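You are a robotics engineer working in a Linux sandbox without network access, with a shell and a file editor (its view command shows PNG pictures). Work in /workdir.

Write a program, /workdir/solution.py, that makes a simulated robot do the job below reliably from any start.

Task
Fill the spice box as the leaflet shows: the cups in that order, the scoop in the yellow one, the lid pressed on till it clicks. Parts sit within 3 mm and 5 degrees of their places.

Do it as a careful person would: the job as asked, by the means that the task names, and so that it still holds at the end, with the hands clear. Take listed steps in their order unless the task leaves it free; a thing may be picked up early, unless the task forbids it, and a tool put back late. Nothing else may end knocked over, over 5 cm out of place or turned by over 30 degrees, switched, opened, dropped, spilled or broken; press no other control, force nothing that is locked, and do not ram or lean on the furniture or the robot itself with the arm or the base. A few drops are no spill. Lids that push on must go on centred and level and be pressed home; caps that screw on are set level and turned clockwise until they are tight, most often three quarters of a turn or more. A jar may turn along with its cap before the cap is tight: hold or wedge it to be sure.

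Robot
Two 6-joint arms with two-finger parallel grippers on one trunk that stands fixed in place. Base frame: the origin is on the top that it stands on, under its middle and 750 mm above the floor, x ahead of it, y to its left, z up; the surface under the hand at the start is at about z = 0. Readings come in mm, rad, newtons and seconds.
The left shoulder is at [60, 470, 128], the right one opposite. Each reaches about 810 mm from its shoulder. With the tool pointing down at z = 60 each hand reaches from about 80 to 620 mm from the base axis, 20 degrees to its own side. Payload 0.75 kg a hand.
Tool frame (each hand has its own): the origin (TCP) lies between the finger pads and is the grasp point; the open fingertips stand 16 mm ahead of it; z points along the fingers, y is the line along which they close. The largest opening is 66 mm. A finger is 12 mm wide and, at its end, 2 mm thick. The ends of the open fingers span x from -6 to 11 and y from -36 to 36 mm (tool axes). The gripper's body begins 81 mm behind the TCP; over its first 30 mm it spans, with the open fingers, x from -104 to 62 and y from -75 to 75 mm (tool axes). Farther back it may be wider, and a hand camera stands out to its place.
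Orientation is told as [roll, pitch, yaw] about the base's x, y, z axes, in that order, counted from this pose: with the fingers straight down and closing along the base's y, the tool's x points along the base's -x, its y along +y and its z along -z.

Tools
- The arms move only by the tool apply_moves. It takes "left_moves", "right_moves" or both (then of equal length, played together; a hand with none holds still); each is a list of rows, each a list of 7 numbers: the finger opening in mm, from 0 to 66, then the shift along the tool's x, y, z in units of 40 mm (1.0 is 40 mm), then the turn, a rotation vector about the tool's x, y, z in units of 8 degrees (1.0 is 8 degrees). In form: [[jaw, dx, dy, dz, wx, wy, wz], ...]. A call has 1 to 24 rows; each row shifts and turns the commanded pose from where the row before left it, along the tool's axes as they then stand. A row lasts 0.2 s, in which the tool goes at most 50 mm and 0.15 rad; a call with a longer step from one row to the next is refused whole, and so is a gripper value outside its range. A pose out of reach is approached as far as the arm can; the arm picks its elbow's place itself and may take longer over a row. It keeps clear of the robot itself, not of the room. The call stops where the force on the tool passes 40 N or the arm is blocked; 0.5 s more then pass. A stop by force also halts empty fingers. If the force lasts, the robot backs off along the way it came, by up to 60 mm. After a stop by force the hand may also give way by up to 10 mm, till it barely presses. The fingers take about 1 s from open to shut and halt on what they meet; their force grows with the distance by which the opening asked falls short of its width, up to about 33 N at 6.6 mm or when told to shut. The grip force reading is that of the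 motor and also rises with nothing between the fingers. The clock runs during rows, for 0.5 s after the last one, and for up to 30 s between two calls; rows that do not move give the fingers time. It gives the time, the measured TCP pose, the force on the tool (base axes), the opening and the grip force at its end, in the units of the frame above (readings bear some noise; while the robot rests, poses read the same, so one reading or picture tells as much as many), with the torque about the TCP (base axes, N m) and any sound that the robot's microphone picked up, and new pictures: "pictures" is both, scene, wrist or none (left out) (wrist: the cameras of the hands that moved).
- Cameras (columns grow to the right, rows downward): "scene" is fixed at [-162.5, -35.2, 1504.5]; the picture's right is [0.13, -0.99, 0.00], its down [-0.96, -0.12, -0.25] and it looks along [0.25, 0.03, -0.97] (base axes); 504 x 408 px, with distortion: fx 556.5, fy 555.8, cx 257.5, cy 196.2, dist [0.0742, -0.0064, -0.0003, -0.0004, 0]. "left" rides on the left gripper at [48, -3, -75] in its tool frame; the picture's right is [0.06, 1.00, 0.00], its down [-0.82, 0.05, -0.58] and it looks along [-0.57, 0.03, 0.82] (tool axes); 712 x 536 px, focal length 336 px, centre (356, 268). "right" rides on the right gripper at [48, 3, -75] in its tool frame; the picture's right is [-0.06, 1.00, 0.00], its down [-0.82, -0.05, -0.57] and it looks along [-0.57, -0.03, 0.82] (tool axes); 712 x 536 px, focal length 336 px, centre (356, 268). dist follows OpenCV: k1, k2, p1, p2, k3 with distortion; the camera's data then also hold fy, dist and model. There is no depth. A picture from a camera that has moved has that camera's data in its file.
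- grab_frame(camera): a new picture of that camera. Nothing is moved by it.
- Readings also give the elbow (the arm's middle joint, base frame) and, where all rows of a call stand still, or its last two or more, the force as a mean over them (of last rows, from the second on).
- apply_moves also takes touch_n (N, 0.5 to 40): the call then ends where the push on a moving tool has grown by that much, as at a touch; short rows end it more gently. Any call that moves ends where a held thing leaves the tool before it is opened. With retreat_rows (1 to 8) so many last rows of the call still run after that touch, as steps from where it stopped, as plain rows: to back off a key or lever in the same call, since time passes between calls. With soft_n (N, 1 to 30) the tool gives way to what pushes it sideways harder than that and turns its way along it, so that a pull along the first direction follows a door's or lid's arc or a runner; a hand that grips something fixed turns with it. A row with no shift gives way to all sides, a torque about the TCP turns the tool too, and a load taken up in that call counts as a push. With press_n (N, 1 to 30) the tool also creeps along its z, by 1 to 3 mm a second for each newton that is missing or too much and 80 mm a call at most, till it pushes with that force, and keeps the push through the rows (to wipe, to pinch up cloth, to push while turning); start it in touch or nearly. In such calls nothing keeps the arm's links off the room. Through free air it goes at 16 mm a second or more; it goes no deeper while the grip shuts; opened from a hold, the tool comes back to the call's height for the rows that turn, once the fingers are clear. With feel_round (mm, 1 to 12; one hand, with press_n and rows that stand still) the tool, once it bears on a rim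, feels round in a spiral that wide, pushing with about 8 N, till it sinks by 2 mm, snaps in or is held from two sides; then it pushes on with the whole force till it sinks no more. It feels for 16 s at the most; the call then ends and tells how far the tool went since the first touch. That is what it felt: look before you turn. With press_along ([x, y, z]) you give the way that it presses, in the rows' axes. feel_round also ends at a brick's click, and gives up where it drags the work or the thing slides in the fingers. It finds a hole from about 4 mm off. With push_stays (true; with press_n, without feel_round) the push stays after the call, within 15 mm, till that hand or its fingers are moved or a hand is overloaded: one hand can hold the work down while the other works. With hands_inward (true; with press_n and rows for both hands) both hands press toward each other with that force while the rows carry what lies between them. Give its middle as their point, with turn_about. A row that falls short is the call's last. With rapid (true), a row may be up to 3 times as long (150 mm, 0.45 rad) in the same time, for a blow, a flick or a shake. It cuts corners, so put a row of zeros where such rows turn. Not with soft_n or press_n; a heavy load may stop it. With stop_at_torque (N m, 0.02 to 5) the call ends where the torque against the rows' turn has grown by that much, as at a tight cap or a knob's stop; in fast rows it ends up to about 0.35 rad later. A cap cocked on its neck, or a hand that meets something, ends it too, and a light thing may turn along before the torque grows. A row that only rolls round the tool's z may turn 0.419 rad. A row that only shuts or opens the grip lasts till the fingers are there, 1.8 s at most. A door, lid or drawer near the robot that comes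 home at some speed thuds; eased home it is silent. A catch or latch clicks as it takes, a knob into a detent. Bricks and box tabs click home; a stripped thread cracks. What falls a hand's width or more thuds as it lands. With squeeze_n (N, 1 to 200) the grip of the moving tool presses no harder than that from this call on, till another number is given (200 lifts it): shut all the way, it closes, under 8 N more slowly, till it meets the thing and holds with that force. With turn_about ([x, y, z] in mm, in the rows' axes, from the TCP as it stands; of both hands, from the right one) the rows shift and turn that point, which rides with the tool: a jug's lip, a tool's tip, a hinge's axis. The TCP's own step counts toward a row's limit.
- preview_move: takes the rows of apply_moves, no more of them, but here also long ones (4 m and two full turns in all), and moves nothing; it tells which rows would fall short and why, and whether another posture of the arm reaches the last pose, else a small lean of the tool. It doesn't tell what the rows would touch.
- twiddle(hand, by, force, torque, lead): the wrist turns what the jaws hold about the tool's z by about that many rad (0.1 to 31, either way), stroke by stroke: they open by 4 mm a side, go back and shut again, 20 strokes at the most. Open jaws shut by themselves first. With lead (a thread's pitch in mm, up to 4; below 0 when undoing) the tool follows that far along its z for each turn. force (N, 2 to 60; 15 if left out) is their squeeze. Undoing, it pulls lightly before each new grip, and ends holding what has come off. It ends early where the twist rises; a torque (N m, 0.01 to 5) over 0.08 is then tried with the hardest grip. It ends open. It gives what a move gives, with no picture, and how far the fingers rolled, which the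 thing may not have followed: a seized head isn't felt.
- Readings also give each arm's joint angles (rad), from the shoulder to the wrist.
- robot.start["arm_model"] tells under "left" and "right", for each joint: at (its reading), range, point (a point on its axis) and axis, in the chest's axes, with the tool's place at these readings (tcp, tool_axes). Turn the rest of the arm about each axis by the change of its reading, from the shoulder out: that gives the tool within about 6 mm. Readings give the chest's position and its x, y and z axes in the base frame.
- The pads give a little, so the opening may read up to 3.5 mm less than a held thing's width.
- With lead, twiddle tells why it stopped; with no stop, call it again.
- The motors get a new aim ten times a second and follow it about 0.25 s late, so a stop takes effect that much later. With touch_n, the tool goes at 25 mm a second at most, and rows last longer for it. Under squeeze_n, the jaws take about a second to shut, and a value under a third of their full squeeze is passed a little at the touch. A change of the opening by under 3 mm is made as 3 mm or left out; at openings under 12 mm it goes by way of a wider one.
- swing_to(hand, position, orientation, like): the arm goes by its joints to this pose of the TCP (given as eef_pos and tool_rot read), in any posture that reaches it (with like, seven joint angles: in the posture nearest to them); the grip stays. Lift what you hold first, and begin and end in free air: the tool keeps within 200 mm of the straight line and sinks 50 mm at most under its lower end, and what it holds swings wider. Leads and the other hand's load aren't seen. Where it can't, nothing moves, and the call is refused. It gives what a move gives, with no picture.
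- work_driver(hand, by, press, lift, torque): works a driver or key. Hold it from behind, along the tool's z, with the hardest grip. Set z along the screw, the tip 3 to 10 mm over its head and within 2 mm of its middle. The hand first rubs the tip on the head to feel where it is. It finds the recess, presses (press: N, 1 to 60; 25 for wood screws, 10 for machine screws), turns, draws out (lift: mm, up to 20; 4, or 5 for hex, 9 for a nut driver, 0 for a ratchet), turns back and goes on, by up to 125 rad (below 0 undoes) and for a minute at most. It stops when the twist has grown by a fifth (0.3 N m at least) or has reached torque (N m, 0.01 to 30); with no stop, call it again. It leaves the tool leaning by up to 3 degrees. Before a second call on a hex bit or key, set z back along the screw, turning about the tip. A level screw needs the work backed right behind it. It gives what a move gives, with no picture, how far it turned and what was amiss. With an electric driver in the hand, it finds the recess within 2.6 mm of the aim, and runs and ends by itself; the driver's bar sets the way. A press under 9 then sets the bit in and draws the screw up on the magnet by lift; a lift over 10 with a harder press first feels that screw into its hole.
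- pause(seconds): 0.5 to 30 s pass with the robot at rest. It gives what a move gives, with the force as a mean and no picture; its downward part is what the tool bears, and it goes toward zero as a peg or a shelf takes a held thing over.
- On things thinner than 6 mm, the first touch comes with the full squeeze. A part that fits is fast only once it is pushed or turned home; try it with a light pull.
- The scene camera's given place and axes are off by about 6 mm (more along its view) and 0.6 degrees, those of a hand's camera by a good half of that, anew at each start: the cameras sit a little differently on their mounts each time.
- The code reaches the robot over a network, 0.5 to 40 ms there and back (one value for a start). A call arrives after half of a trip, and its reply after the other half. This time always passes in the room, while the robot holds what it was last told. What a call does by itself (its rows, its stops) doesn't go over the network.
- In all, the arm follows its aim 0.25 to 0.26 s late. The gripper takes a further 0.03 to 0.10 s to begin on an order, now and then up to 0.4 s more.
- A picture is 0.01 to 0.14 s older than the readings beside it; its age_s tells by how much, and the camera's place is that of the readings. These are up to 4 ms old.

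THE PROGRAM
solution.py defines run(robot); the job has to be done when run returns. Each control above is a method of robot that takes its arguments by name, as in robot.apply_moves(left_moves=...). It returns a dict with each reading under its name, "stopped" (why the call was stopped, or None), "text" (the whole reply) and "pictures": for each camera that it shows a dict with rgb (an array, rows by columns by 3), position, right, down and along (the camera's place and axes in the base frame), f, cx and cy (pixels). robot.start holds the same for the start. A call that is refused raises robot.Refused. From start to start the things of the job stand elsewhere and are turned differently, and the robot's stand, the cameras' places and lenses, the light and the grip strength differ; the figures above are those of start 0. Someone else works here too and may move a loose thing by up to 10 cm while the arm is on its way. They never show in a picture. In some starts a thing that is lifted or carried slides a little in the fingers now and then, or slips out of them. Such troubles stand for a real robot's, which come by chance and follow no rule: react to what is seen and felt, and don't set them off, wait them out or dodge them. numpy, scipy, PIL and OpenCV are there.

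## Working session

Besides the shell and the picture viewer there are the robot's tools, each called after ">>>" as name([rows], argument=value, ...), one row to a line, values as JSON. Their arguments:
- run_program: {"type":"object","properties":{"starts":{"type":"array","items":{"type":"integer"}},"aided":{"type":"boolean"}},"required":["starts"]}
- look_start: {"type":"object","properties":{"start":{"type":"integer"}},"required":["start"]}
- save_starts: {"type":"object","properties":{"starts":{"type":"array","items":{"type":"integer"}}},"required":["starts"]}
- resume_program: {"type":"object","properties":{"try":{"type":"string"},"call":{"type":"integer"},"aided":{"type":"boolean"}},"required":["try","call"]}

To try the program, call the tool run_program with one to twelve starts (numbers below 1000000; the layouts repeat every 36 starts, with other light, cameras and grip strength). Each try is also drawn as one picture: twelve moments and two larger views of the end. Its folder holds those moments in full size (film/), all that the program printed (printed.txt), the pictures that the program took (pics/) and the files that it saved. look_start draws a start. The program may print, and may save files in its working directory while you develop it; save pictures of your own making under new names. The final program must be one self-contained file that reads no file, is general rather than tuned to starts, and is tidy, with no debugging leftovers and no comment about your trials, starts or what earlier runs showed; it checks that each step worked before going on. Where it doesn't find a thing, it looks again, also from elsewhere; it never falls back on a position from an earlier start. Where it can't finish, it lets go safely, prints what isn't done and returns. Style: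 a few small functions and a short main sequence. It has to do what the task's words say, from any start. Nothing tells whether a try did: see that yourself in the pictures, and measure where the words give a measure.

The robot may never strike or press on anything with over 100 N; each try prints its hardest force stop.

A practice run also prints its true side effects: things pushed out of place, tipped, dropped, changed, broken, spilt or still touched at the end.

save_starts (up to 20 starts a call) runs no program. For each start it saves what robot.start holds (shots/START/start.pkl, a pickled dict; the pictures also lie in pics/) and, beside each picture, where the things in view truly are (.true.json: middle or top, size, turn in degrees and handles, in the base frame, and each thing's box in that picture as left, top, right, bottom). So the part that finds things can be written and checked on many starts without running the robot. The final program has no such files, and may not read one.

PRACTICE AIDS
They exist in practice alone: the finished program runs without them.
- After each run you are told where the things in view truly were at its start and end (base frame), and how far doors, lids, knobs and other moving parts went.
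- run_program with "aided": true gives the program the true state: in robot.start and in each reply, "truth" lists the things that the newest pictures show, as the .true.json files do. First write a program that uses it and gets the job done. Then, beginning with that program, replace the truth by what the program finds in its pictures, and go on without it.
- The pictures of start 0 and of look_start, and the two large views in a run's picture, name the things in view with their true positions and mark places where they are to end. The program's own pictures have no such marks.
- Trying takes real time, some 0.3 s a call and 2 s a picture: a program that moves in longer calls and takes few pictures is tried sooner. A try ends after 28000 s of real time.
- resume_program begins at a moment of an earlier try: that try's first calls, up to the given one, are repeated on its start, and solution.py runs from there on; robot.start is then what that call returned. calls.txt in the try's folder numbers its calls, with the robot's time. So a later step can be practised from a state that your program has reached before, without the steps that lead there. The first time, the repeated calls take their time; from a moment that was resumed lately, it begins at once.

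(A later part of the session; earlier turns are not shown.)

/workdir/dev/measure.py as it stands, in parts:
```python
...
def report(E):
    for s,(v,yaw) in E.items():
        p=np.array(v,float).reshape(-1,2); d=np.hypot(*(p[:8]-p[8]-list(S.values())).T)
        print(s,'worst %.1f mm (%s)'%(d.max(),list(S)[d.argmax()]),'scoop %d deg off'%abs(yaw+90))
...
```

View /workdir/runs/032_start623/film.png

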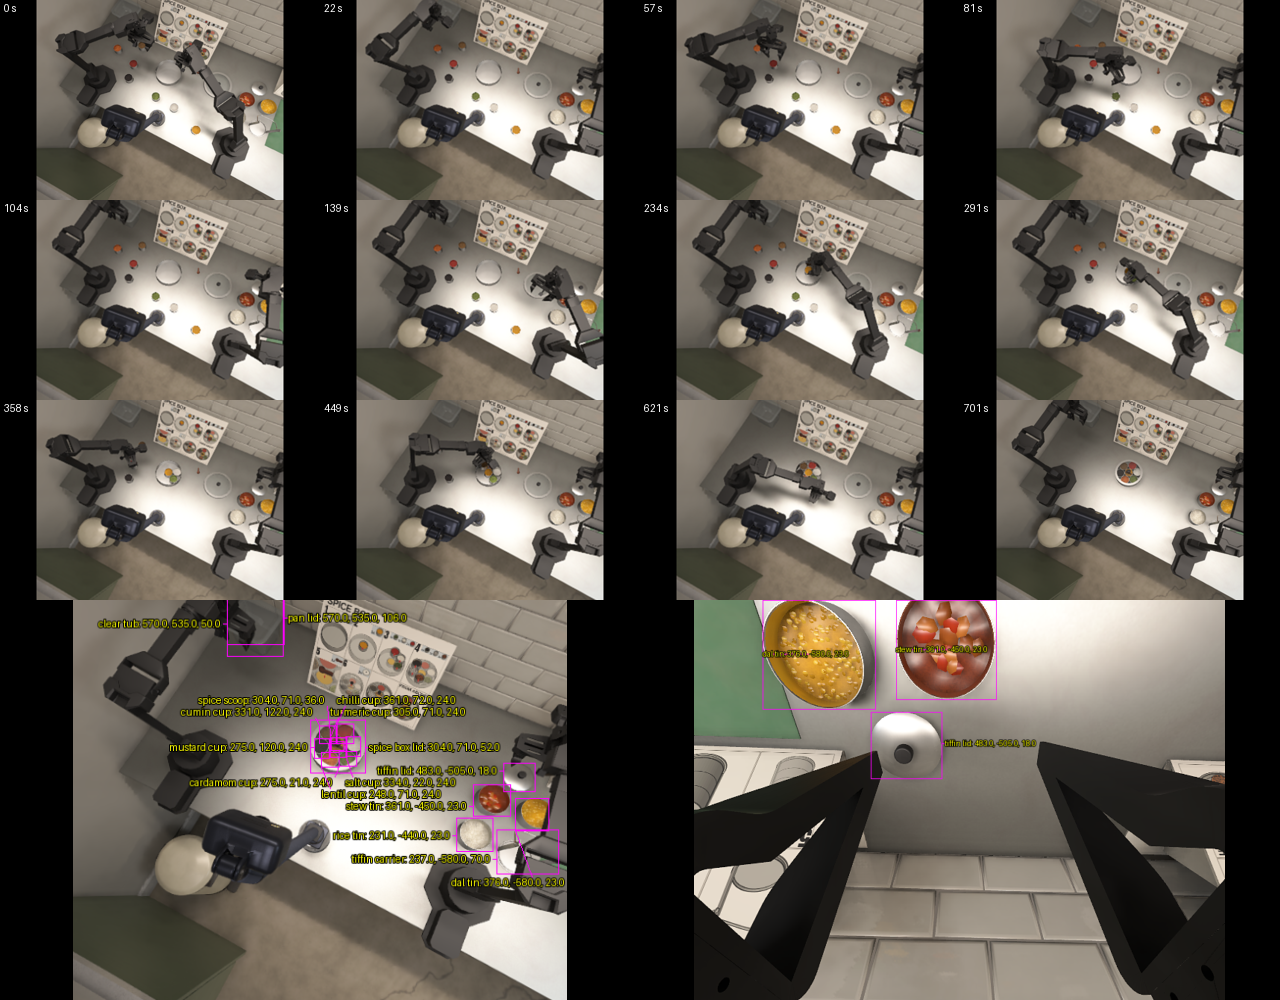

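View /workdir/runs/032_start512/film.png

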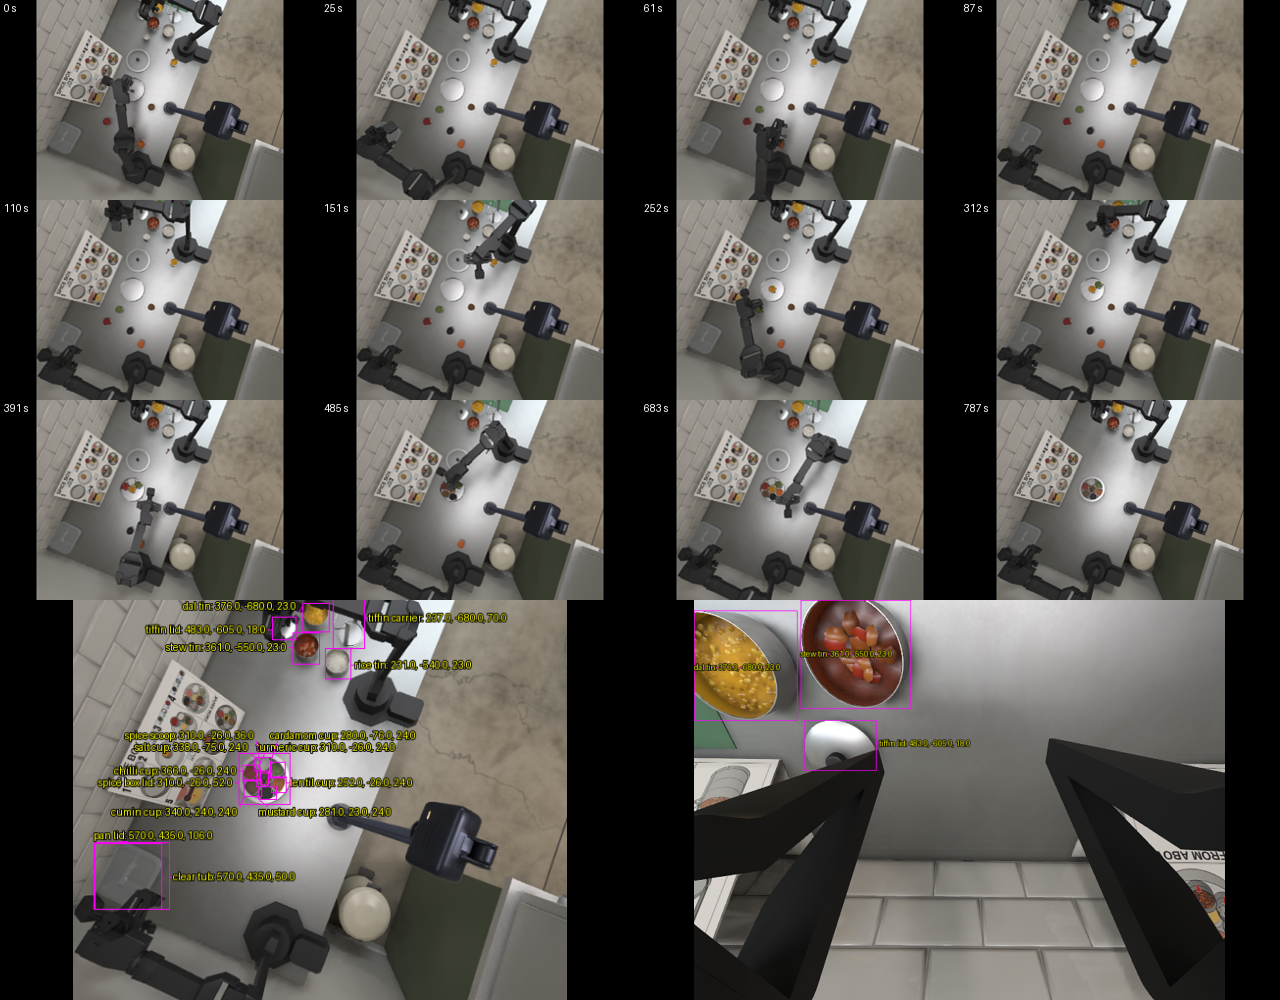

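>>> run_program(starts=[660,697,734,771,808,845,882,919,956,993,1030,1067])

```text
start 660: the program ran to its end; ended at 719 s after 444 calls; force stops 0; side effects: none; picture: runs/033_start660/film.png
truly, at the start (base frame, mm): turmeric cup middle [174.0, -104.0, 20.0], turned 23.0 degrees; chilli cup middle [215.0, 393.0, 20.0], turned 143.0 degrees; salt cup middle [133.0, -251.0, 20.0], turned 10.0 degrees; cardamom cup middle [402.0, 385.0, 20.0], turned 149.0 degrees; lentil cup middle [333.0, 262.0, 20.0], turned 104.0 degrees; mustard cup middle [163.0, 186.0, 20.0], turned 77.0 degrees; cumin cup middle [119.0, 5.0, 20.0], turned 68.0 degrees; spice scoop middle [319.0, -329.0, 5.0], turned 43.0 degrees; spice box lid middle [385.0, -160.0, 18.0], turned -90.0 degrees; spice box middle [310.0, 75.0, 23.0], turned -90.0 degrees; spice box leaflet middle [584.0, 75.0, 133.0], turned -90.0 degrees; stew tin middle [361.0, -450.0, 23.0], turned -90.0 degrees; rice tin middle [231.0, -440.0, 23.0], turned -90.0 degrees
truly, at the end (base frame, mm): turmeric cup middle [308.0, 70.0, 24.0], turned -171.0 degrees; chilli cup middle [366.0, 71.0, 24.0], turned 2.0 degrees; salt cup middle [337.0, 21.0, 24.0], turned -116.0 degrees; cardamom cup middle [279.0, 22.0, 24.0], turned -98.0 degrees; lentil cup middle [250.0, 71.0, 24.0], turned 147.0 degrees; mustard cup middle [280.0, 120.0, 24.0], turned 102.0 degrees; cumin cup middle [337.0, 120.0, 24.0], turned -17.0 degrees; spice scoop middle [309.0, 71.0, 36.0], turned -91.0 degrees; spice box lid middle [308.0, 71.0, 52.0], turned 120.0 degrees; stew tin middle [361.0, -450.0, 23.0], turned -90.0 degrees; pan lid middle [570.0, 535.0, 106.0], turned -94.0 degrees; tiffin lid middle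 [483.0, -505.0, 18.0], turned -90.0 degrees; dal tin middle [376.0, -580.0, 23.0], turned -90.0 degrees; rice tin middle [231.0, -440.0, 23.0], turned -90.0 degrees; clear tub middle [570.0, 535.0, 50.0], turned -94.0 degrees; tiffin carrier middle [237.0, -580.0, 70.0], turned -90.0 degrees
lentil: stopped in row 8 (left hand): the held thing left the tool; the commanded pose is now the measured one

start 697: the program ran to its end; ended at 722 s after 449 calls; force stops 0; side effects: none; picture: runs/033_start697/film.png
truly, at the start (base frame, mm): turmeric cup middle [160.0, -202.0, 20.0], turned 150.0 degrees; chilli cup middle [349.0, 259.0, 20.0], turned -141.0 degrees; salt cup middle [186.0, -295.0, 20.0], turned 109.0 degrees; cardamom cup middle [155.0, -7.0, 20.0], turned 56.0 degrees; lentil cup middle [476.0, 257.0, 20.0], turned 76.0 degrees; mustard cup middle [188.0, 331.0, 20.0], turned -82.0 degrees; cumin cup middle [162.0, 123.0, 20.0], turned -42.0 degrees; spice scoop middle [191.0, -457.0, 5.0], turned -20.0 degrees; spice box lid middle [342.0, -279.0, 18.0], turned -97.0 degrees; spice box middle [310.0, -25.0, 23.0], turned -90.0 degrees; spice box leaflet middle [584.0, -25.0, 133.0], turned -90.0 degrees; stew tin middle [361.0, -550.0, 23.0], turned -90.0 degrees; rice tin middle [231.0, -540.0, 23.0], turned -90.0 degrees; tiffin lid middle [483.0, -605.0, 18.0], turned -90.0 degrees
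truly, at the end (base frame, mm): turmeric cup middle [312.0, -26.0, 24.0], turned 135.0 degrees; chilli cup middle [368.0, -26.0, 24.0], turned 91.0 degrees; salt cup middle [339.0, -75.0, 24.0], turned -167.0 degrees; cardamom cup middle [282.0, -76.0, 24.0], turned 83.0 degrees; lentil cup middle [252.0, -25.0, 24.0], turned -104.0 degrees; mustard cup middle [282.0, 24.0, 24.0], turned -88.0 degrees; cumin cup middle [339.0, 24.0, 24.0], turned -78.0 degrees; spice scoop middle [312.0, -26.0, 36.0], turned -90.0 degrees; spice box lid middle [310.0, -25.0, 52.0], turned -66.0 degrees; pan lid middle [570.0, 435.0, 106.0], turned -94.0 degrees; stew tin middle [361.0, -550.0, 23.0], turned -90.0 degrees; clear tub middle [570.0, 435.0, 50.0], turned -94.0 degrees; rice tin middle [231.0, -540.0, 23.0], turned -90.0 degrees; tiffin lid middle [483.0, -605.0, 18.0], turned -90.0 degrees; dal tin middle [376.0, -680.0, 23.0], turned -90.0 degrees; tiffin carrier middle [237.0, -680.0, 70.0], turned -90.0 degrees

start 734: the program ran to its end; ended at 601 s after 380 calls; force stops 0; side effects: none; picture: runs/033_start734/film.png
truly, at the start (base frame, mm): turmeric cup middle [398.0, -348.0, 20.0], turned 180.0 degrees; chilli cup middle [275.0, 312.0, 20.0], turned -178.0 degrees; salt cup middle [116.0, -59.0, 20.0], turned -6.0 degrees; cardamom cup middle [225.0, -126.0, 20.0], turned -169.0 degrees; lentil cup middle [432.0, 252.0, 20.0], turned -19.0 degrees; mustard cup middle [159.0, 124.0, 20.0], turned -12.0 degrees; cumin cup middle [252.0, 202.0, 20.0], turned 84.0 degrees; spice scoop middle [147.0, -252.0, 5.0], turned 6.0 degrees; spice box lid middle [385.0, -210.0, 18.0], turned -90.0 degrees; spice box middle [310.0,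 25.0, 23.0], turned -90.0 degrees; spice box leaflet middle [584.0, 25.0, 133.0], turned -90.0 degrees; stew tin middle [361.0, -500.0, 23.0], turned -90.0 degrees; rice tin middle [231.0, -490.0, 23.0], turned -90.0 degrees; tiffin lid middle [483.0, -555.0, 18.0], turned -90.0 degrees; pan lid middle [570.0, 485.0, 106.0], turned -94.0 degrees
truly, at the end (base frame, mm): turmeric cup middle [311.0, 23.0, 24.0], turned 164.0 degrees; chilli cup middle [368.0, 24.0, 24.0], turned 41.0 degrees; salt cup middle [339.0, -25.0, 24.0], turned 32.0 degrees; cardamom cup middle [282.0, -25.0, 24.0], turned -160.0 degrees; lentil cup middle [253.0, 24.0, 24.0], turned 161.0 degrees; mustard cup middle [283.0, 73.0, 24.0], turned 12.0 degrees; cumin cup middle [339.0, 75.0, 24.0], turned 33.0 degrees; spice scoop middle [311.0, 25.0, 36.0], turned -90.0 degrees; spice box lid middle [311.0, 25.0, 52.0], turned -76.0 degrees; pan lid middle [570.0, 485.0, 106.0], turned -94.0 degrees; stew tin middle [361.0, -500.0, 23.0], turned -90.0 degrees; clear tub middle [570.0, 485.0, 50.0], turned -94.0 degrees; tiffin lid middle [483.0, -555.0, 18.0], turned -90.0 degrees; rice tin middle [231.0, -490.0, 23.0], turned -90.0 degrees; dal tin middle [376.0, -630.0, 23.0], turned -90.0 degrees; tiffin carrier middle [237.0, -630.0, 70.0], turned -90.0 degrees

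start 771: the program ran to its end; ended at 617 s after 392 calls; force stops 0; side effects: none; picture: runs/033_start771/film.png
truly, at the start (base frame, mm): turmeric cup middle [411.0, -443.0, 20.0], turned 32.0 degrees; chilli cup middle [413.0, 219.0, 20.0], turned 23.0 degrees; salt cup middle [258.0, -405.0, 20.0], turned -12.0 degrees; cardamom cup middle [128.0, 11.0, 20.0], turned -142.0 degrees; lentil cup middle [397.0, 130.0, 20.0], turned 9.0 degrees; cumin cup middle [168.0, 97.0, 20.0], turned 171.0 degrees; spice scoop middle [71.0, -103.0, 5.0], turned -54.0 degrees; spice box lid middle [342.0, -250.0, 18.0], turned -88.0 degrees; spice box middle [311.0, -25.0, 23.0], turned -90.0 degrees; spice box leaflet middle [584.0, -25.0, 133.0], turned -90.0 degrees; stew tin middle [361.0, -550.0, 23.0], turned -90.0 degrees; rice tin middle [231.0, -540.0, 23.0], turned -90.0 degrees; tiffin carrier middle [237.0, -680.0, 70.0], turned -90.0 degrees; tiffin lid middle [483.0, -605.0, 18.0], turned -90.0 degrees; dal tin middle [376.0, -680.0, 23.0], turned -90.0 degrees
truly, at the end (base frame, mm): turmeric cup middle [310.0, -26.0, 24.0], turned 46.0 degrees; chilli cup middle [368.0, -25.0, 24.0], turned 47.0 degrees; salt cup middle [340.0, -75.0, 24.0], turned 103.0 degrees; cardamom cup middle [282.0, -75.0, 24.0], turned -163.0 degrees; lentil cup middle [252.0, -26.0, 24.0], turned 54.0 degrees; mustard cup middle [281.0, 23.0, 24.0], turned 116.0 degrees; cumin cup middle [338.0, 24.0, 24.0], turned 135.0 degrees; spice scoop middle [311.0, -25.0, 36.0], turned -89.0 degrees; spice box lid middle [310.0, -26.0, 52.0], turned -74.0 degrees; pan lid middle [570.0, 435.0, 106.0], turned -94.0 degrees; stew tin middle [361.0, -550.0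, 23.0], turned -90.0 degrees; clear tub middle [570.0, 435.0, 50.0], turned -94.0 degrees; rice tin middle [231.0, -540.0, 23.0], turned -90.0 degrees; tiffin lid middle [483.0, -605.0, 18.0], turned -90.0 degrees; dal tin middle [376.0, -680.0, 23.0], turned -90.0 degrees; tiffin carrier middle [237.0, -680.0, 70.0], turned -90.0 degrees

start 808: the program ran to its end; ended at 704 s after 438 calls; force stops 0; side effects: none; picture: runs/033_start808/film.png
truly, at the start (base frame, mm): turmeric cup middle [25.0, -148.0, 20.0], turned 113.0 degrees; chilli cup middle [262.0, 278.0, 20.0], turned 45.0 degrees; salt cup middle [146.0, -131.0, 20.0], turned -147.0 degrees; cardamom cup middle [257.0, 138.0, 20.0], turned -107.0 degrees; lentil cup middle [368.0, 175.0, 20.0], turned -31.0 degrees; mustard cup middle [128.0, 266.0, 20.0], turned -160.0 degrees; cumin cup middle [133.0, 135.0, 20.0], turned 72.0 degrees; spice scoop middle [400.0, -427.0, 5.0], turned 64.0 degrees; spice box lid middle [333.0, -236.0, 18.0], turned -170.0 degrees; spice box middle [311.0, -25.0, 23.0], turned -90.0 degrees; spice box leaflet middle [564.0, -10.0, 133.0], turned -88.0 degrees; stew tin middle [361.0, -550.0, 23.0], turned -90.0 degrees; rice tin middle [231.0, -540.0, 23.0], turned -90.0 degrees; pan lid middle [570.0, 435.0, 106.0], turned -94.0 degrees; tiffin lid middle [483.0, -605.0, 18.0], turned -90.0 degrees
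truly, at the end (base frame, mm): turmeric cup middle [310.0, -25.0, 24.0], turned 68.0 degrees; chilli cup middle [368.0, -26.0, 24.0], turned -80.0 degrees; salt cup middle [338.0, -75.0, 24.0], turned -93.0 degrees; cardamom cup middle [282.0, -75.0, 24.0], turned 23.0 degrees; lentil cup middle [252.0, -26.0, 24.0], turned 14.0 degrees; mustard cup middle [281.0, 25.0, 24.0], turned -152.0 degrees; cumin cup middle [339.0, 25.0, 24.0], turned 36.0 degrees; spice scoop middle [310.0, -26.0, 36.0], turned -90.0 degrees; spice box lid middle [310.0, -25.0, 52.0], turned -155.0 degrees; pan lid middle [570.0, 435.0, 106.0], turned -94.0 degrees; stew tin middle [361.0, -550.0, 23.0], turned -90.0 degrees; clear tub middle [570.0, 435.0, 50.0], turned -94.0 degrees; rice tin middle [231.0, -540.0, 23.0], turned -90.0 degrees; tiffin lid middle [483.0, -605.0, 18.0], turned -90.0 degrees; dal tin middle [376.0, -680.0, 23.0], turned -90.0 degrees

start 845: the program ran to its end; ended at 641 s after 409 calls; force stops 0; side effects: none; picture: runs/033_start845/film.png
truly, at the start (base frame, mm): turmeric cup middle [297.0, -240.0, 20.0], turned 16.0 degrees; chilli cup middle [107.0, 141.0, 20.0], turned -172.0 degrees; salt cup middle [137.0, -34.0, 20.0], turned -124.0 degrees; cardamom cup middle [203.0, 141.0, 20.0], turned 53.0 degrees; lentil cup middle [377.0, 141.0, 20.0], turned -84.0 degrees; mustard cup middle [115.0, 235.0, 20.0], turned 155.0 degrees; cumin cup middle [283.0, 252.0, 20.0], turned 15.0 degrees; spice scoop middle [459.0, -176.0, 5.0], turned 138.0 degrees; spice box lid middle [528.0, -350.0, 18.0], turned 118.0 degrees; spice box leaflet middle [529.0, 88.0, 133.0], turned -93.0 degrees; spice box middle [310.0,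 -25.0, 23.0], turned -90.0 degrees; stew tin middle [361.0, -550.0, 23.0], turned -90.0 degrees; rice tin middle [231.0, -540.0, 23.0], turned -90.0 degrees; pan lid middle [570.0, 435.0, 106.0], turned -94.0 degrees; clear tub middle [570.0, 435.0, 50.0], turned -94.0 degrees
truly, at the end (base frame, mm): turmeric cup middle [311.0, -27.0, 24.0], turned 31.0 degrees; chilli cup middle [367.0, -26.0, 24.0], turned 92.0 degrees; salt cup middle [340.0, -75.0, 24.0], turned -71.0 degrees; cardamom cup middle [282.0, -77.0, 24.0], turned -178.0 degrees; lentil cup middle [253.0, -27.0, 24.0], turned -38.0 degrees; mustard cup middle [282.0, 22.0, 24.0], turned 179.0 degrees; cumin cup middle [339.0, 24.0, 24.0], turned -50.0 degrees; spice scoop middle [309.0, -26.0, 36.0], turned -90.0 degrees; spice box lid middle [310.0, -27.0, 52.0], turned 14.0 degrees; pan lid middle [570.0, 435.0, 106.0], turned -94.0 degrees; stew tin middle [361.0, -550.0, 23.0], turned -90.0 degrees; clear tub middle [570.0, 435.0, 50.0], turned -94.0 degrees; rice tin middle [231.0, -540.0, 23.0], turned -90.0 degrees; tiffin lid middle [483.0, -605.0, 18.0], turned -90.0 degrees; dal tin middle [376.0, -680.0, 23.0], turned -90.0 degrees; tiffin carrier middle [237.0, -680.0, 70.0], turned -90.0 degrees

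start 882: the program ran to its end; ended at 648 s after 421 calls; force stops 0; side effects: none; picture: runs/033_start882/film.png
truly, at the start (base frame, mm): turmeric cup middle [167.0, -171.0, 20.0], turned -37.0 degrees; chilli cup middle [382.0, 223.0, 20.0], turned -9.0 degrees; salt cup middle [153.0, 127.0, 20.0], turned 20.0 degrees; cardamom cup middle [275.0, 284.0, 20.0], turned 85.0 degrees; lentil cup middle [25.0, 189.0, 20.0], turned -142.0 degrees; mustard cup middle [342.0, 402.0, 20.0], turned -128.0 degrees; cumin cup middle [437.0, 360.0, 20.0], turned 144.0 degrees; spice scoop middle [493.0, -261.0, 5.0], turned -132.0 degrees; spice box lid middle [318.0, -145.0, 18.0], turned -90.0 degrees; spice box middle [310.0, 75.0, 23.0], turned -90.0 degrees; spice box leaflet middle [584.0, 75.0, 133.0], turned -90.0 degrees; pan lid middle [570.0, 535.0, 106.0], turned -94.0 degrees; clear tub middle [570.0, 535.0, 50.0], turned -94.0 degrees
truly, at the end (base frame, mm): turmeric cup middle [307.0, 71.0, 24.0], turned 127.0 degrees; chilli cup middle [365.0, 70.0, 24.0], turned -149.0 degrees; salt cup middle [336.0, 20.0, 24.0], turned 43.0 degrees; cardamom cup middle [279.0, 22.0, 24.0], turned -177.0 degrees; lentil cup middle [250.0, 71.0, 24.0], turned -52.0 degrees; mustard cup middle [279.0, 121.0, 24.0], turned -164.0 degrees; cumin cup middle [336.0, 121.0, 24.0], turned -161.0 degrees; spice scoop middle [307.0, 71.0, 36.0], turned -90.0 degrees; spice box lid middle [308.0, 71.0, 52.0], turned 166.0 degrees; stew tin middle [361.0, -450.0, 23.0], turned -90.0 degrees; pan lid middle [570.0, 535.0, 106.0], turned -94.0 degrees; tiffin lid middle [483.0, -505.0, 18.0], turned -90.0 degrees; dal tin middle [376.0, -580.0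, 23.0], turned -90.0 degrees; rice tin middle [231.0, -440.0, 23.0], turned -90.0 degrees; clear tub middle [570.0, 535.0, 50.0], turned -94.0 degrees; tiffin carrier middle [237.0, -580.0, 70.0], turned -90.0 degrees

start 919: the program ran to its end; ended at 624 s after 418 calls; force stops 0; side effects: none; picture: runs/033_start919/film.png
truly, at the start (base frame, mm): turmeric cup middle [263.0, -269.0, 20.0], turned 45.0 degrees; chilli cup middle [330.0, 334.0, 20.0], turned 112.0 degrees; salt cup middle [215.0, -178.0, 20.0], turned -94.0 degrees; cardamom cup middle [125.0, 16.0, 20.0], turned 160.0 degrees; lentil cup middle [367.0, 201.0, 20.0], turned 116.0 degrees; mustard cup middle [179.0, 257.0, 20.0], turned 20.0 degrees; cumin cup middle [156.0, 125.0, 20.0], turned -152.0 degrees; spice scoop middle [180.0, -342.0, 5.0], turned -94.0 degrees; spice box lid middle [434.0, -383.0, 18.0], turned 84.0 degrees; spice box leaflet middle [541.0, 43.0, 133.0], turned -93.0 degrees; spice box middle [311.0, -25.0, 23.0], turned -90.0 degrees; pan lid middle [570.0, 435.0, 106.0], turned -94.0 degrees; rice tin middle [231.0, -540.0, 23.0], turned -90.0 degrees
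truly, at the end (base frame, mm): turmeric cup middle [311.0, -26.0, 24.0], turned 60.0 degrees; chilli cup middle [367.0, -27.0, 24.0], turned -29.0 degrees; salt cup middle [340.0, -76.0, 24.0], turned -24.0 degrees; cardamom cup middle [282.0, -75.0, 24.0], turned -160.0 degrees; lentil cup middle [253.0, -26.0, 24.0], turned 161.0 degrees; mustard cup middle [282.0, 23.0, 24.0], turned 30.0 degrees; cumin cup middle [339.0, 24.0, 24.0], turned 172.0 degrees; spice scoop middle [311.0, -26.0, 36.0], turned -91.0 degrees; spice box lid middle [310.0, -26.0, 52.0], turned -21.0 degrees; pan lid middle [570.0, 435.0, 106.0], turned -94.0 degrees; stew tin middle [361.0, -550.0, 23.0], turned -90.0 degrees; clear tub middle [570.0, 435.0, 50.0], turned -94.0 degrees; rice tin middle [231.0, -540.0, 23.0], turned -90.0 degrees; tiffin lid middle [483.0, -605.0, 18.0], turned -90.0 degrees; dal tin middle [376.0, -680.0, 23.0], turned -90.0 degrees; tiffin carrier middle [237.0, -680.0, 70.0], turned -90.0 degrees

start 956: the program ran to its end; ended at 661 s after 414 calls; force stops 0; side effects: none; picture: runs/033_start956/film.png
truly, at the start (base frame, mm): turmeric cup middle [95.0, -124.0, 20.0], turned 23.0 degrees; chilli cup middle [361.0, 172.0, 20.0], turned 153.0 degrees; salt cup middle [224.0, -318.0, 20.0], turned -87.0 degrees; cardamom cup middle [153.0, 136.0, 20.0], turned 99.0 degrees; lentil cup middle [437.0, 338.0, 20.0], turned 69.0 degrees; mustard cup middle [248.0, 331.0, 20.0], turned -44.0 degrees; cumin cup middle [120.0, 27.0, 20.0], turned -24.0 degrees; spice scoop middle [176.0, -242.0, 5.0], turned 70.0 degrees; spice box lid middle [365.0, -212.0, 18.0], turned -90.0 degrees; spice box middle [310.0, 25.0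, 23.0], turned -90.0 degrees; spice box leaflet middle [584.0, 25.0, 133.0], turned -90.0 degrees; rice tin middle [231.0, -490.0, 23.0], turned -90.0 degrees; stew tin middle [361.0, -500.0, 23.0], turned -90.0 degrees
truly, at the end (base frame, mm): turmeric cup middle [310.0, 24.0, 24.0], turned -7.0 degrees; chilli cup middle [367.0, 25.0, 24.0], turned 42.0 degrees; salt cup middle [339.0, -26.0, 24.0], turned -47.0 degrees; cardamom cup middle [282.0, -26.0, 24.0], turned -116.0 degrees; lentil cup middle [252.0, 24.0, 24.0], turned -111.0 degrees; mustard cup middle [282.0, 74.0, 24.0], turned -50.0 degrees; cumin cup middle [338.0, 74.0, 24.0], turned -60.0 degrees; spice scoop middle [310.0, 25.0, 36.0], turned -90.0 degrees; spice box lid middle [310.0, 24.0, 52.0], turned -75.0 degrees; pan lid middle [570.0, 485.0, 106.0], turned -94.0 degrees; stew tin middle [361.0, -500.0, 23.0], turned -90.0 degrees; clear tub middle [570.0, 485.0, 50.0], turned -94.0 degrees; tiffin lid middle [483.0, -555.0, 18.0], turned -90.0 degrees; rice tin middle [231.0, -490.0, 23.0], turned -90.0 degrees; dal tin middle [376.0, -630.0, 23.0], turned -90.0 degrees; tiffin carrier middle [237.0, -630.0, 70.0], turned -90.0 degrees

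start 993: the program ran to its end; ended at 754 s after 476 calls; force stops 0; side effects: none; picture: runs/033_start993/film.png
truly, at the start (base frame, mm): turmeric cup middle [171.0, -174.0, 20.0], turned -98.0 degrees; chilli cup middle [138.0, -49.0, 20.0], turned 68.0 degrees; salt cup middle [99.0, -295.0, 20.0], turned -93.0 degrees; cardamom cup middle [387.0, 134.0, 20.0], turned -56.0 degrees; lentil cup middle [161.0, 134.0, 20.0], turned -92.0 degrees; mustard cup middle [436.0, 264.0, 20.0], turned -32.0 degrees; cumin cup middle [280.0, 135.0, 20.0], turned -21.0 degrees; spice scoop middle [288.0, -436.0, 5.0], turned 89.0 degrees; spice box lid middle [366.0, -245.0, 18.0], turned -83.0 degrees; spice box middle [310.0, -25.0, 23.0], turned -90.0 degrees; spice box leaflet middle [584.0, -25.0, 133.0], turned -90.0 degrees; rice tin middle [231.0, -540.0, 23.0], turned -90.0 degrees; stew tin middle [361.0, -550.0, 23.0], turned -90.0 degrees
truly, at the end (base frame, mm): turmeric cup middle [311.0, -24.0, 24.0], turned -101.0 degrees; chilli cup middle [368.0, -25.0, 24.0], turned -177.0 degrees; salt cup middle [340.0, -75.0, 24.0], turned -39.0 degrees; cardamom cup middle [282.0, -74.0, 24.0], turned 73.0 degrees; lentil cup middle [253.0, -25.0, 24.0], turned -28.0 degrees; mustard cup middle [283.0, 24.0, 24.0], turned 99.0 degrees; cumin cup middle [339.0, 24.0, 24.0], turned -73.0 degrees; spice scoop middle [311.0, -25.0, 36.0], turned -90.0 degrees; spice box lid middle [311.0, -25.0, 52.0], turned -53.0 degrees; pan lid middle [570.0, 435.0, 106.0], turned -94.0 degrees; stew tin middle [361.0, -550.0, 23.0], turned -90.0 degrees; clear tub middle [570.0, 435.0, 50.0], turned -94.0 degrees; rice tin middle [231.0, -540.0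, 23.0], turned -90.0 degrees; tiffin lid middle [483.0, -605.0, 18.0], turned -90.0 degrees; dal tin middle [376.0, -680.0, 23.0], turned -90.0 degrees; tiffin carrier middle [237.0, -680.0, 70.0], turned -90.0 degrees
turmeric: stopped in row 8 (right hand): the held thing left the tool; the commanded pose is now the measured one

start 1030: the program ran to its end; ended at 673 s after 423 calls; force stops 0; side effects: none; picture: runs/033_start1030/film.png
truly, at the start (base frame, mm): turmeric cup middle [311.0, 247.0, 20.0], turned -15.0 degrees; chilli cup middle [350.0, 412.0, 20.0], turned -127.0 degrees; salt cup middle [107.0, 142.0, 20.0], turned 173.0 degrees; cardamom cup middle [218.0, 259.0, 20.0], turned 163.0 degrees; lentil cup middle [95.0, 329.0, 20.0], turned -69.0 degrees; mustard cup middle [317.0, 328.0, 20.0], turned 87.0 degrees; cumin cup middle [405.0, 253.0, 20.0], turned 36.0 degrees; spice scoop middle [320.0, -120.0, 5.0], turned 118.0 degrees; spice box lid middle [139.0, -203.0, 18.0], turned 50.0 degrees; stew tin middle [361.0, -450.0, 23.0], turned -90.0 degrees; tiffin lid middle [483.0, -505.0, 18.0], turned -90.0 degrees; dal tin middle [376.0, -580.0, 23.0], turned -90.0 degrees; rice tin middle [231.0, -440.0, 23.0], turned -90.0 degrees; tiffin carrier middle [237.0, -580.0, 70.0], turned -90.0 degrees; pan lid middle [570.0, 535.0, 106.0], turned -94.0 degrees; clear tub middle [570.0, 535.0, 50.0], turned -94.0 degrees
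truly, at the end (base frame, mm): turmeric cup middle [311.0, 74.0, 24.0], turned -15.0 degrees; chilli cup middle [368.0, 75.0, 24.0], turned 32.0 degrees; salt cup middle [339.0, 24.0, 24.0], turned -150.0 degrees; cardamom cup middle [282.0, 25.0, 24.0], turned -68.0 degrees; lentil cup middle [253.0, 74.0, 24.0], turned -9.0 degrees; mustard cup middle [283.0, 122.0, 24.0], turned 67.0 degrees; cumin cup middle [339.0, 123.0, 24.0], turned -30.0 degrees; spice scoop middle [311.0, 74.0, 36.0], turned -91.0 degrees; spice box lid middle [311.0, 74.0, 52.0], turned -84.0 degrees; stew tin middle [361.0, -450.0, 23.0], turned -90.0 degrees; pan lid middle [570.0, 535.0, 106.0], turned -94.0 degrees; tiffin lid middle [483.0, -505.0, 18.0], turned -90.0 degrees; dal tin middle [376.0, -580.0, 23.0], turned -90.0 degrees; rice tin middle [231.0, -440.0, 23.0], turned -90.0 degrees; clear tub middle [570.0, 535.0, 50.0], turned -94.0 degrees; tiffin carrier middle [237.0, -580.0, 70.0], turned -90.0 degrees

start 1067: the program ran to its end; ended at 651 s after 411 calls; force stops 0; side effects: none; picture: runs/033_start1067/film.png
truly, at the start (base frame, mm): turmeric cup middle [165.0, 39.0, 20.0], turned -112.0 degrees; chilli cup middle [321.0, 222.0, 20.0], turned 91.0 degrees; salt cup middle [219.0, -385.0, 20.0], turned 83.0 degrees; cardamom cup middle [105.0, 129.0, 20.0], turned -173.0 degrees; lentil cup middle [331.0, 127.0, 20.0], turned -6.0 degrees; mustard cup middle [332.0, 317.0, 20.0], turned 82.0 degrees; cumin cup middle [186.0, 281.0, 20.0], turned 82.0 degrees; spice scoop middle [234.0, -188.0, 5.0], turned -150.0 degrees; spice box lid middle [472.0, -332.0, 18.0], turned 171.0 degrees; spice box middle [310.0, -25.0,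 23.0], turned -90.0 degrees; spice box leaflet middle [559.0, 15.0, 133.0], turned -89.0 degrees; stew tin middle [361.0, -550.0, 23.0], turned -90.0 degrees; pan lid middle [570.0, 435.0, 106.0], turned -94.0 degrees; rice tin middle [231.0, -540.0, 23.0], turned -90.0 degrees; clear tub middle [570.0, 435.0, 50.0], turned -94.0 degrees
truly, at the end (base frame, mm): turmeric cup middle [310.0, -25.0, 24.0], turned -127.0 degrees; chilli cup middle [367.0, -24.0, 24.0], turned -19.0 degrees; salt cup middle [340.0, -75.0, 24.0], turned 164.0 degrees; cardamom cup middle [282.0, -76.0, 24.0], turned -29.0 degrees; lentil cup middle [252.0, -26.0, 24.0], turned 54.0 degrees; mustard cup middle [281.0, 24.0, 24.0], turned 60.0 degrees; cumin cup middle [339.0, 25.0, 24.0], turned 31.0 degrees; spice scoop middle [309.0, -26.0, 36.0], turned -90.0 degrees; spice box lid middle [310.0, -26.0, 52.0], turned 51.0 degrees; pan lid middle [570.0, 435.0, 106.0], turned -94.0 degrees; stew tin middle [361.0, -550.0, 23.0], turned -90.0 degrees; clear tub middle [570.0, 435.0, 50.0], turned -94.0 degrees; rice tin middle [231.0, -540.0, 23.0], turned -90.0 degrees; tiffin lid middle [483.0, -605.0, 18.0], turned -90.0 degrees; dal tin middle [376.0, -680.0, 23.0], turned -90.0 degrees; tiffin carrier middle [237.0, -680.0, 70.0], turned -90.0 degrees
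```

```bash
cd /workdir/dev; python3 - <<'EOF'
from measure import report
report({
660:([308,70,366,71,337,21,279,22,250,71,280,120,337,120,309,71,308,71],-91),
697:([312,-26,368,-26,339,-75,282,-76,252,-25,282,24,339,24,312,-26,310,-25],-90),
734:([311,23,368,24,339,-25,282,-25,253,24,283,73,339,75,311,25,311,25],-90),
771:([310,-26,368,-25,340,-75,282,-75,252,-26,281,23,338,24,311,-25,310,-26],-89),
808:([310,-25,368,-26,338,-75,282,-75,252,-26,281,25,339,25,310,-26,310,-25],-90),
845:([311,-27,367,-26,340,-75,282,-77,253,-27,282,22,339,24,309,-26,310,-27],-90),
882:([307,71,365,70,336,20,279,22,250,71,279,121,336,121,307,71,308,71],-90),
919:([311,-26,367,-27,340,-76,282,-75,253,-26,282,23,339,24,311,-26,310,-26],-91),
956:([310,24,367,25,339,-26,282,-26,252,24,282,74,338,74,310,25,310,24],-90),
993:([311,-24,368,-25,340,-75,282,-74,253,-25,283,24,339,24,311,-25,311,-25],-90),
1030:([311,74,368,75,339,24,282,25,253,74,283,122,339,123,311,74,311,74],-91),
1067:([310,-25,367,-24,340,-75,282,-76,252,-26,281,24,339,25,309,-26,310,-26],-90)})
EOF
cd /workdir; md5sum solution.py runs/032_start216/solution.py runs/033_start1067/solution.py; tail -n+1 runs/03[23]_*/printed.txt | grep -B1 -E "^[a-zS]" | cut -c1-120
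```

```text
660 worst 1.0 mm (turm) scoop 1 deg off
697 worst 2.2 mm (turm) scoop 0 deg off
734 worst 2.0 mm (turm) scoop 0 deg off
771 worst 1.5 mm (salt) scoop 1 deg off
808 worst 1.2 mm (chil) scoop 0 deg off
845 worst 2.1 mm (salt) scoop 0 deg off
882 worst 1.5 mm (salt) scoop 0 deg off
919 worst 1.5 mm (salt) scoop 1 deg off
956 worst 1.0 mm (chil) scoop 0 deg off
993 worst 1.0 mm (turm) scoop 0 deg off
1030 worst 1.7 mm (must) scoop 1 deg off
1067 worst 2.0 mm (chil) scoop 0 deg off
6b1b8360dabd92eefd2287b7bde2daae  solution.py
6b1b8360dabd92eefd2287b7bde2daae  runs/032_start216/solution.py
6b1b8360dabd92eefd2287b7bde2daae  runs/033_start1067/solution.py
==> runs/032_start512/printed.txt <==
scoop: the arm does not get there
scoop: the arm does not get there
scoop: the arm does not get there
--
==> runs/033_start660/printed.txt <==
lentil: stopped in row 8 (left hand): the held thing left the tool; the commanded pose is now the measured one
--
==> runs/033_start993/printed.txt <==
turmeric: stopped in row 8 (right hand): the held thing left the tool; the commanded pose is now the measured one
```

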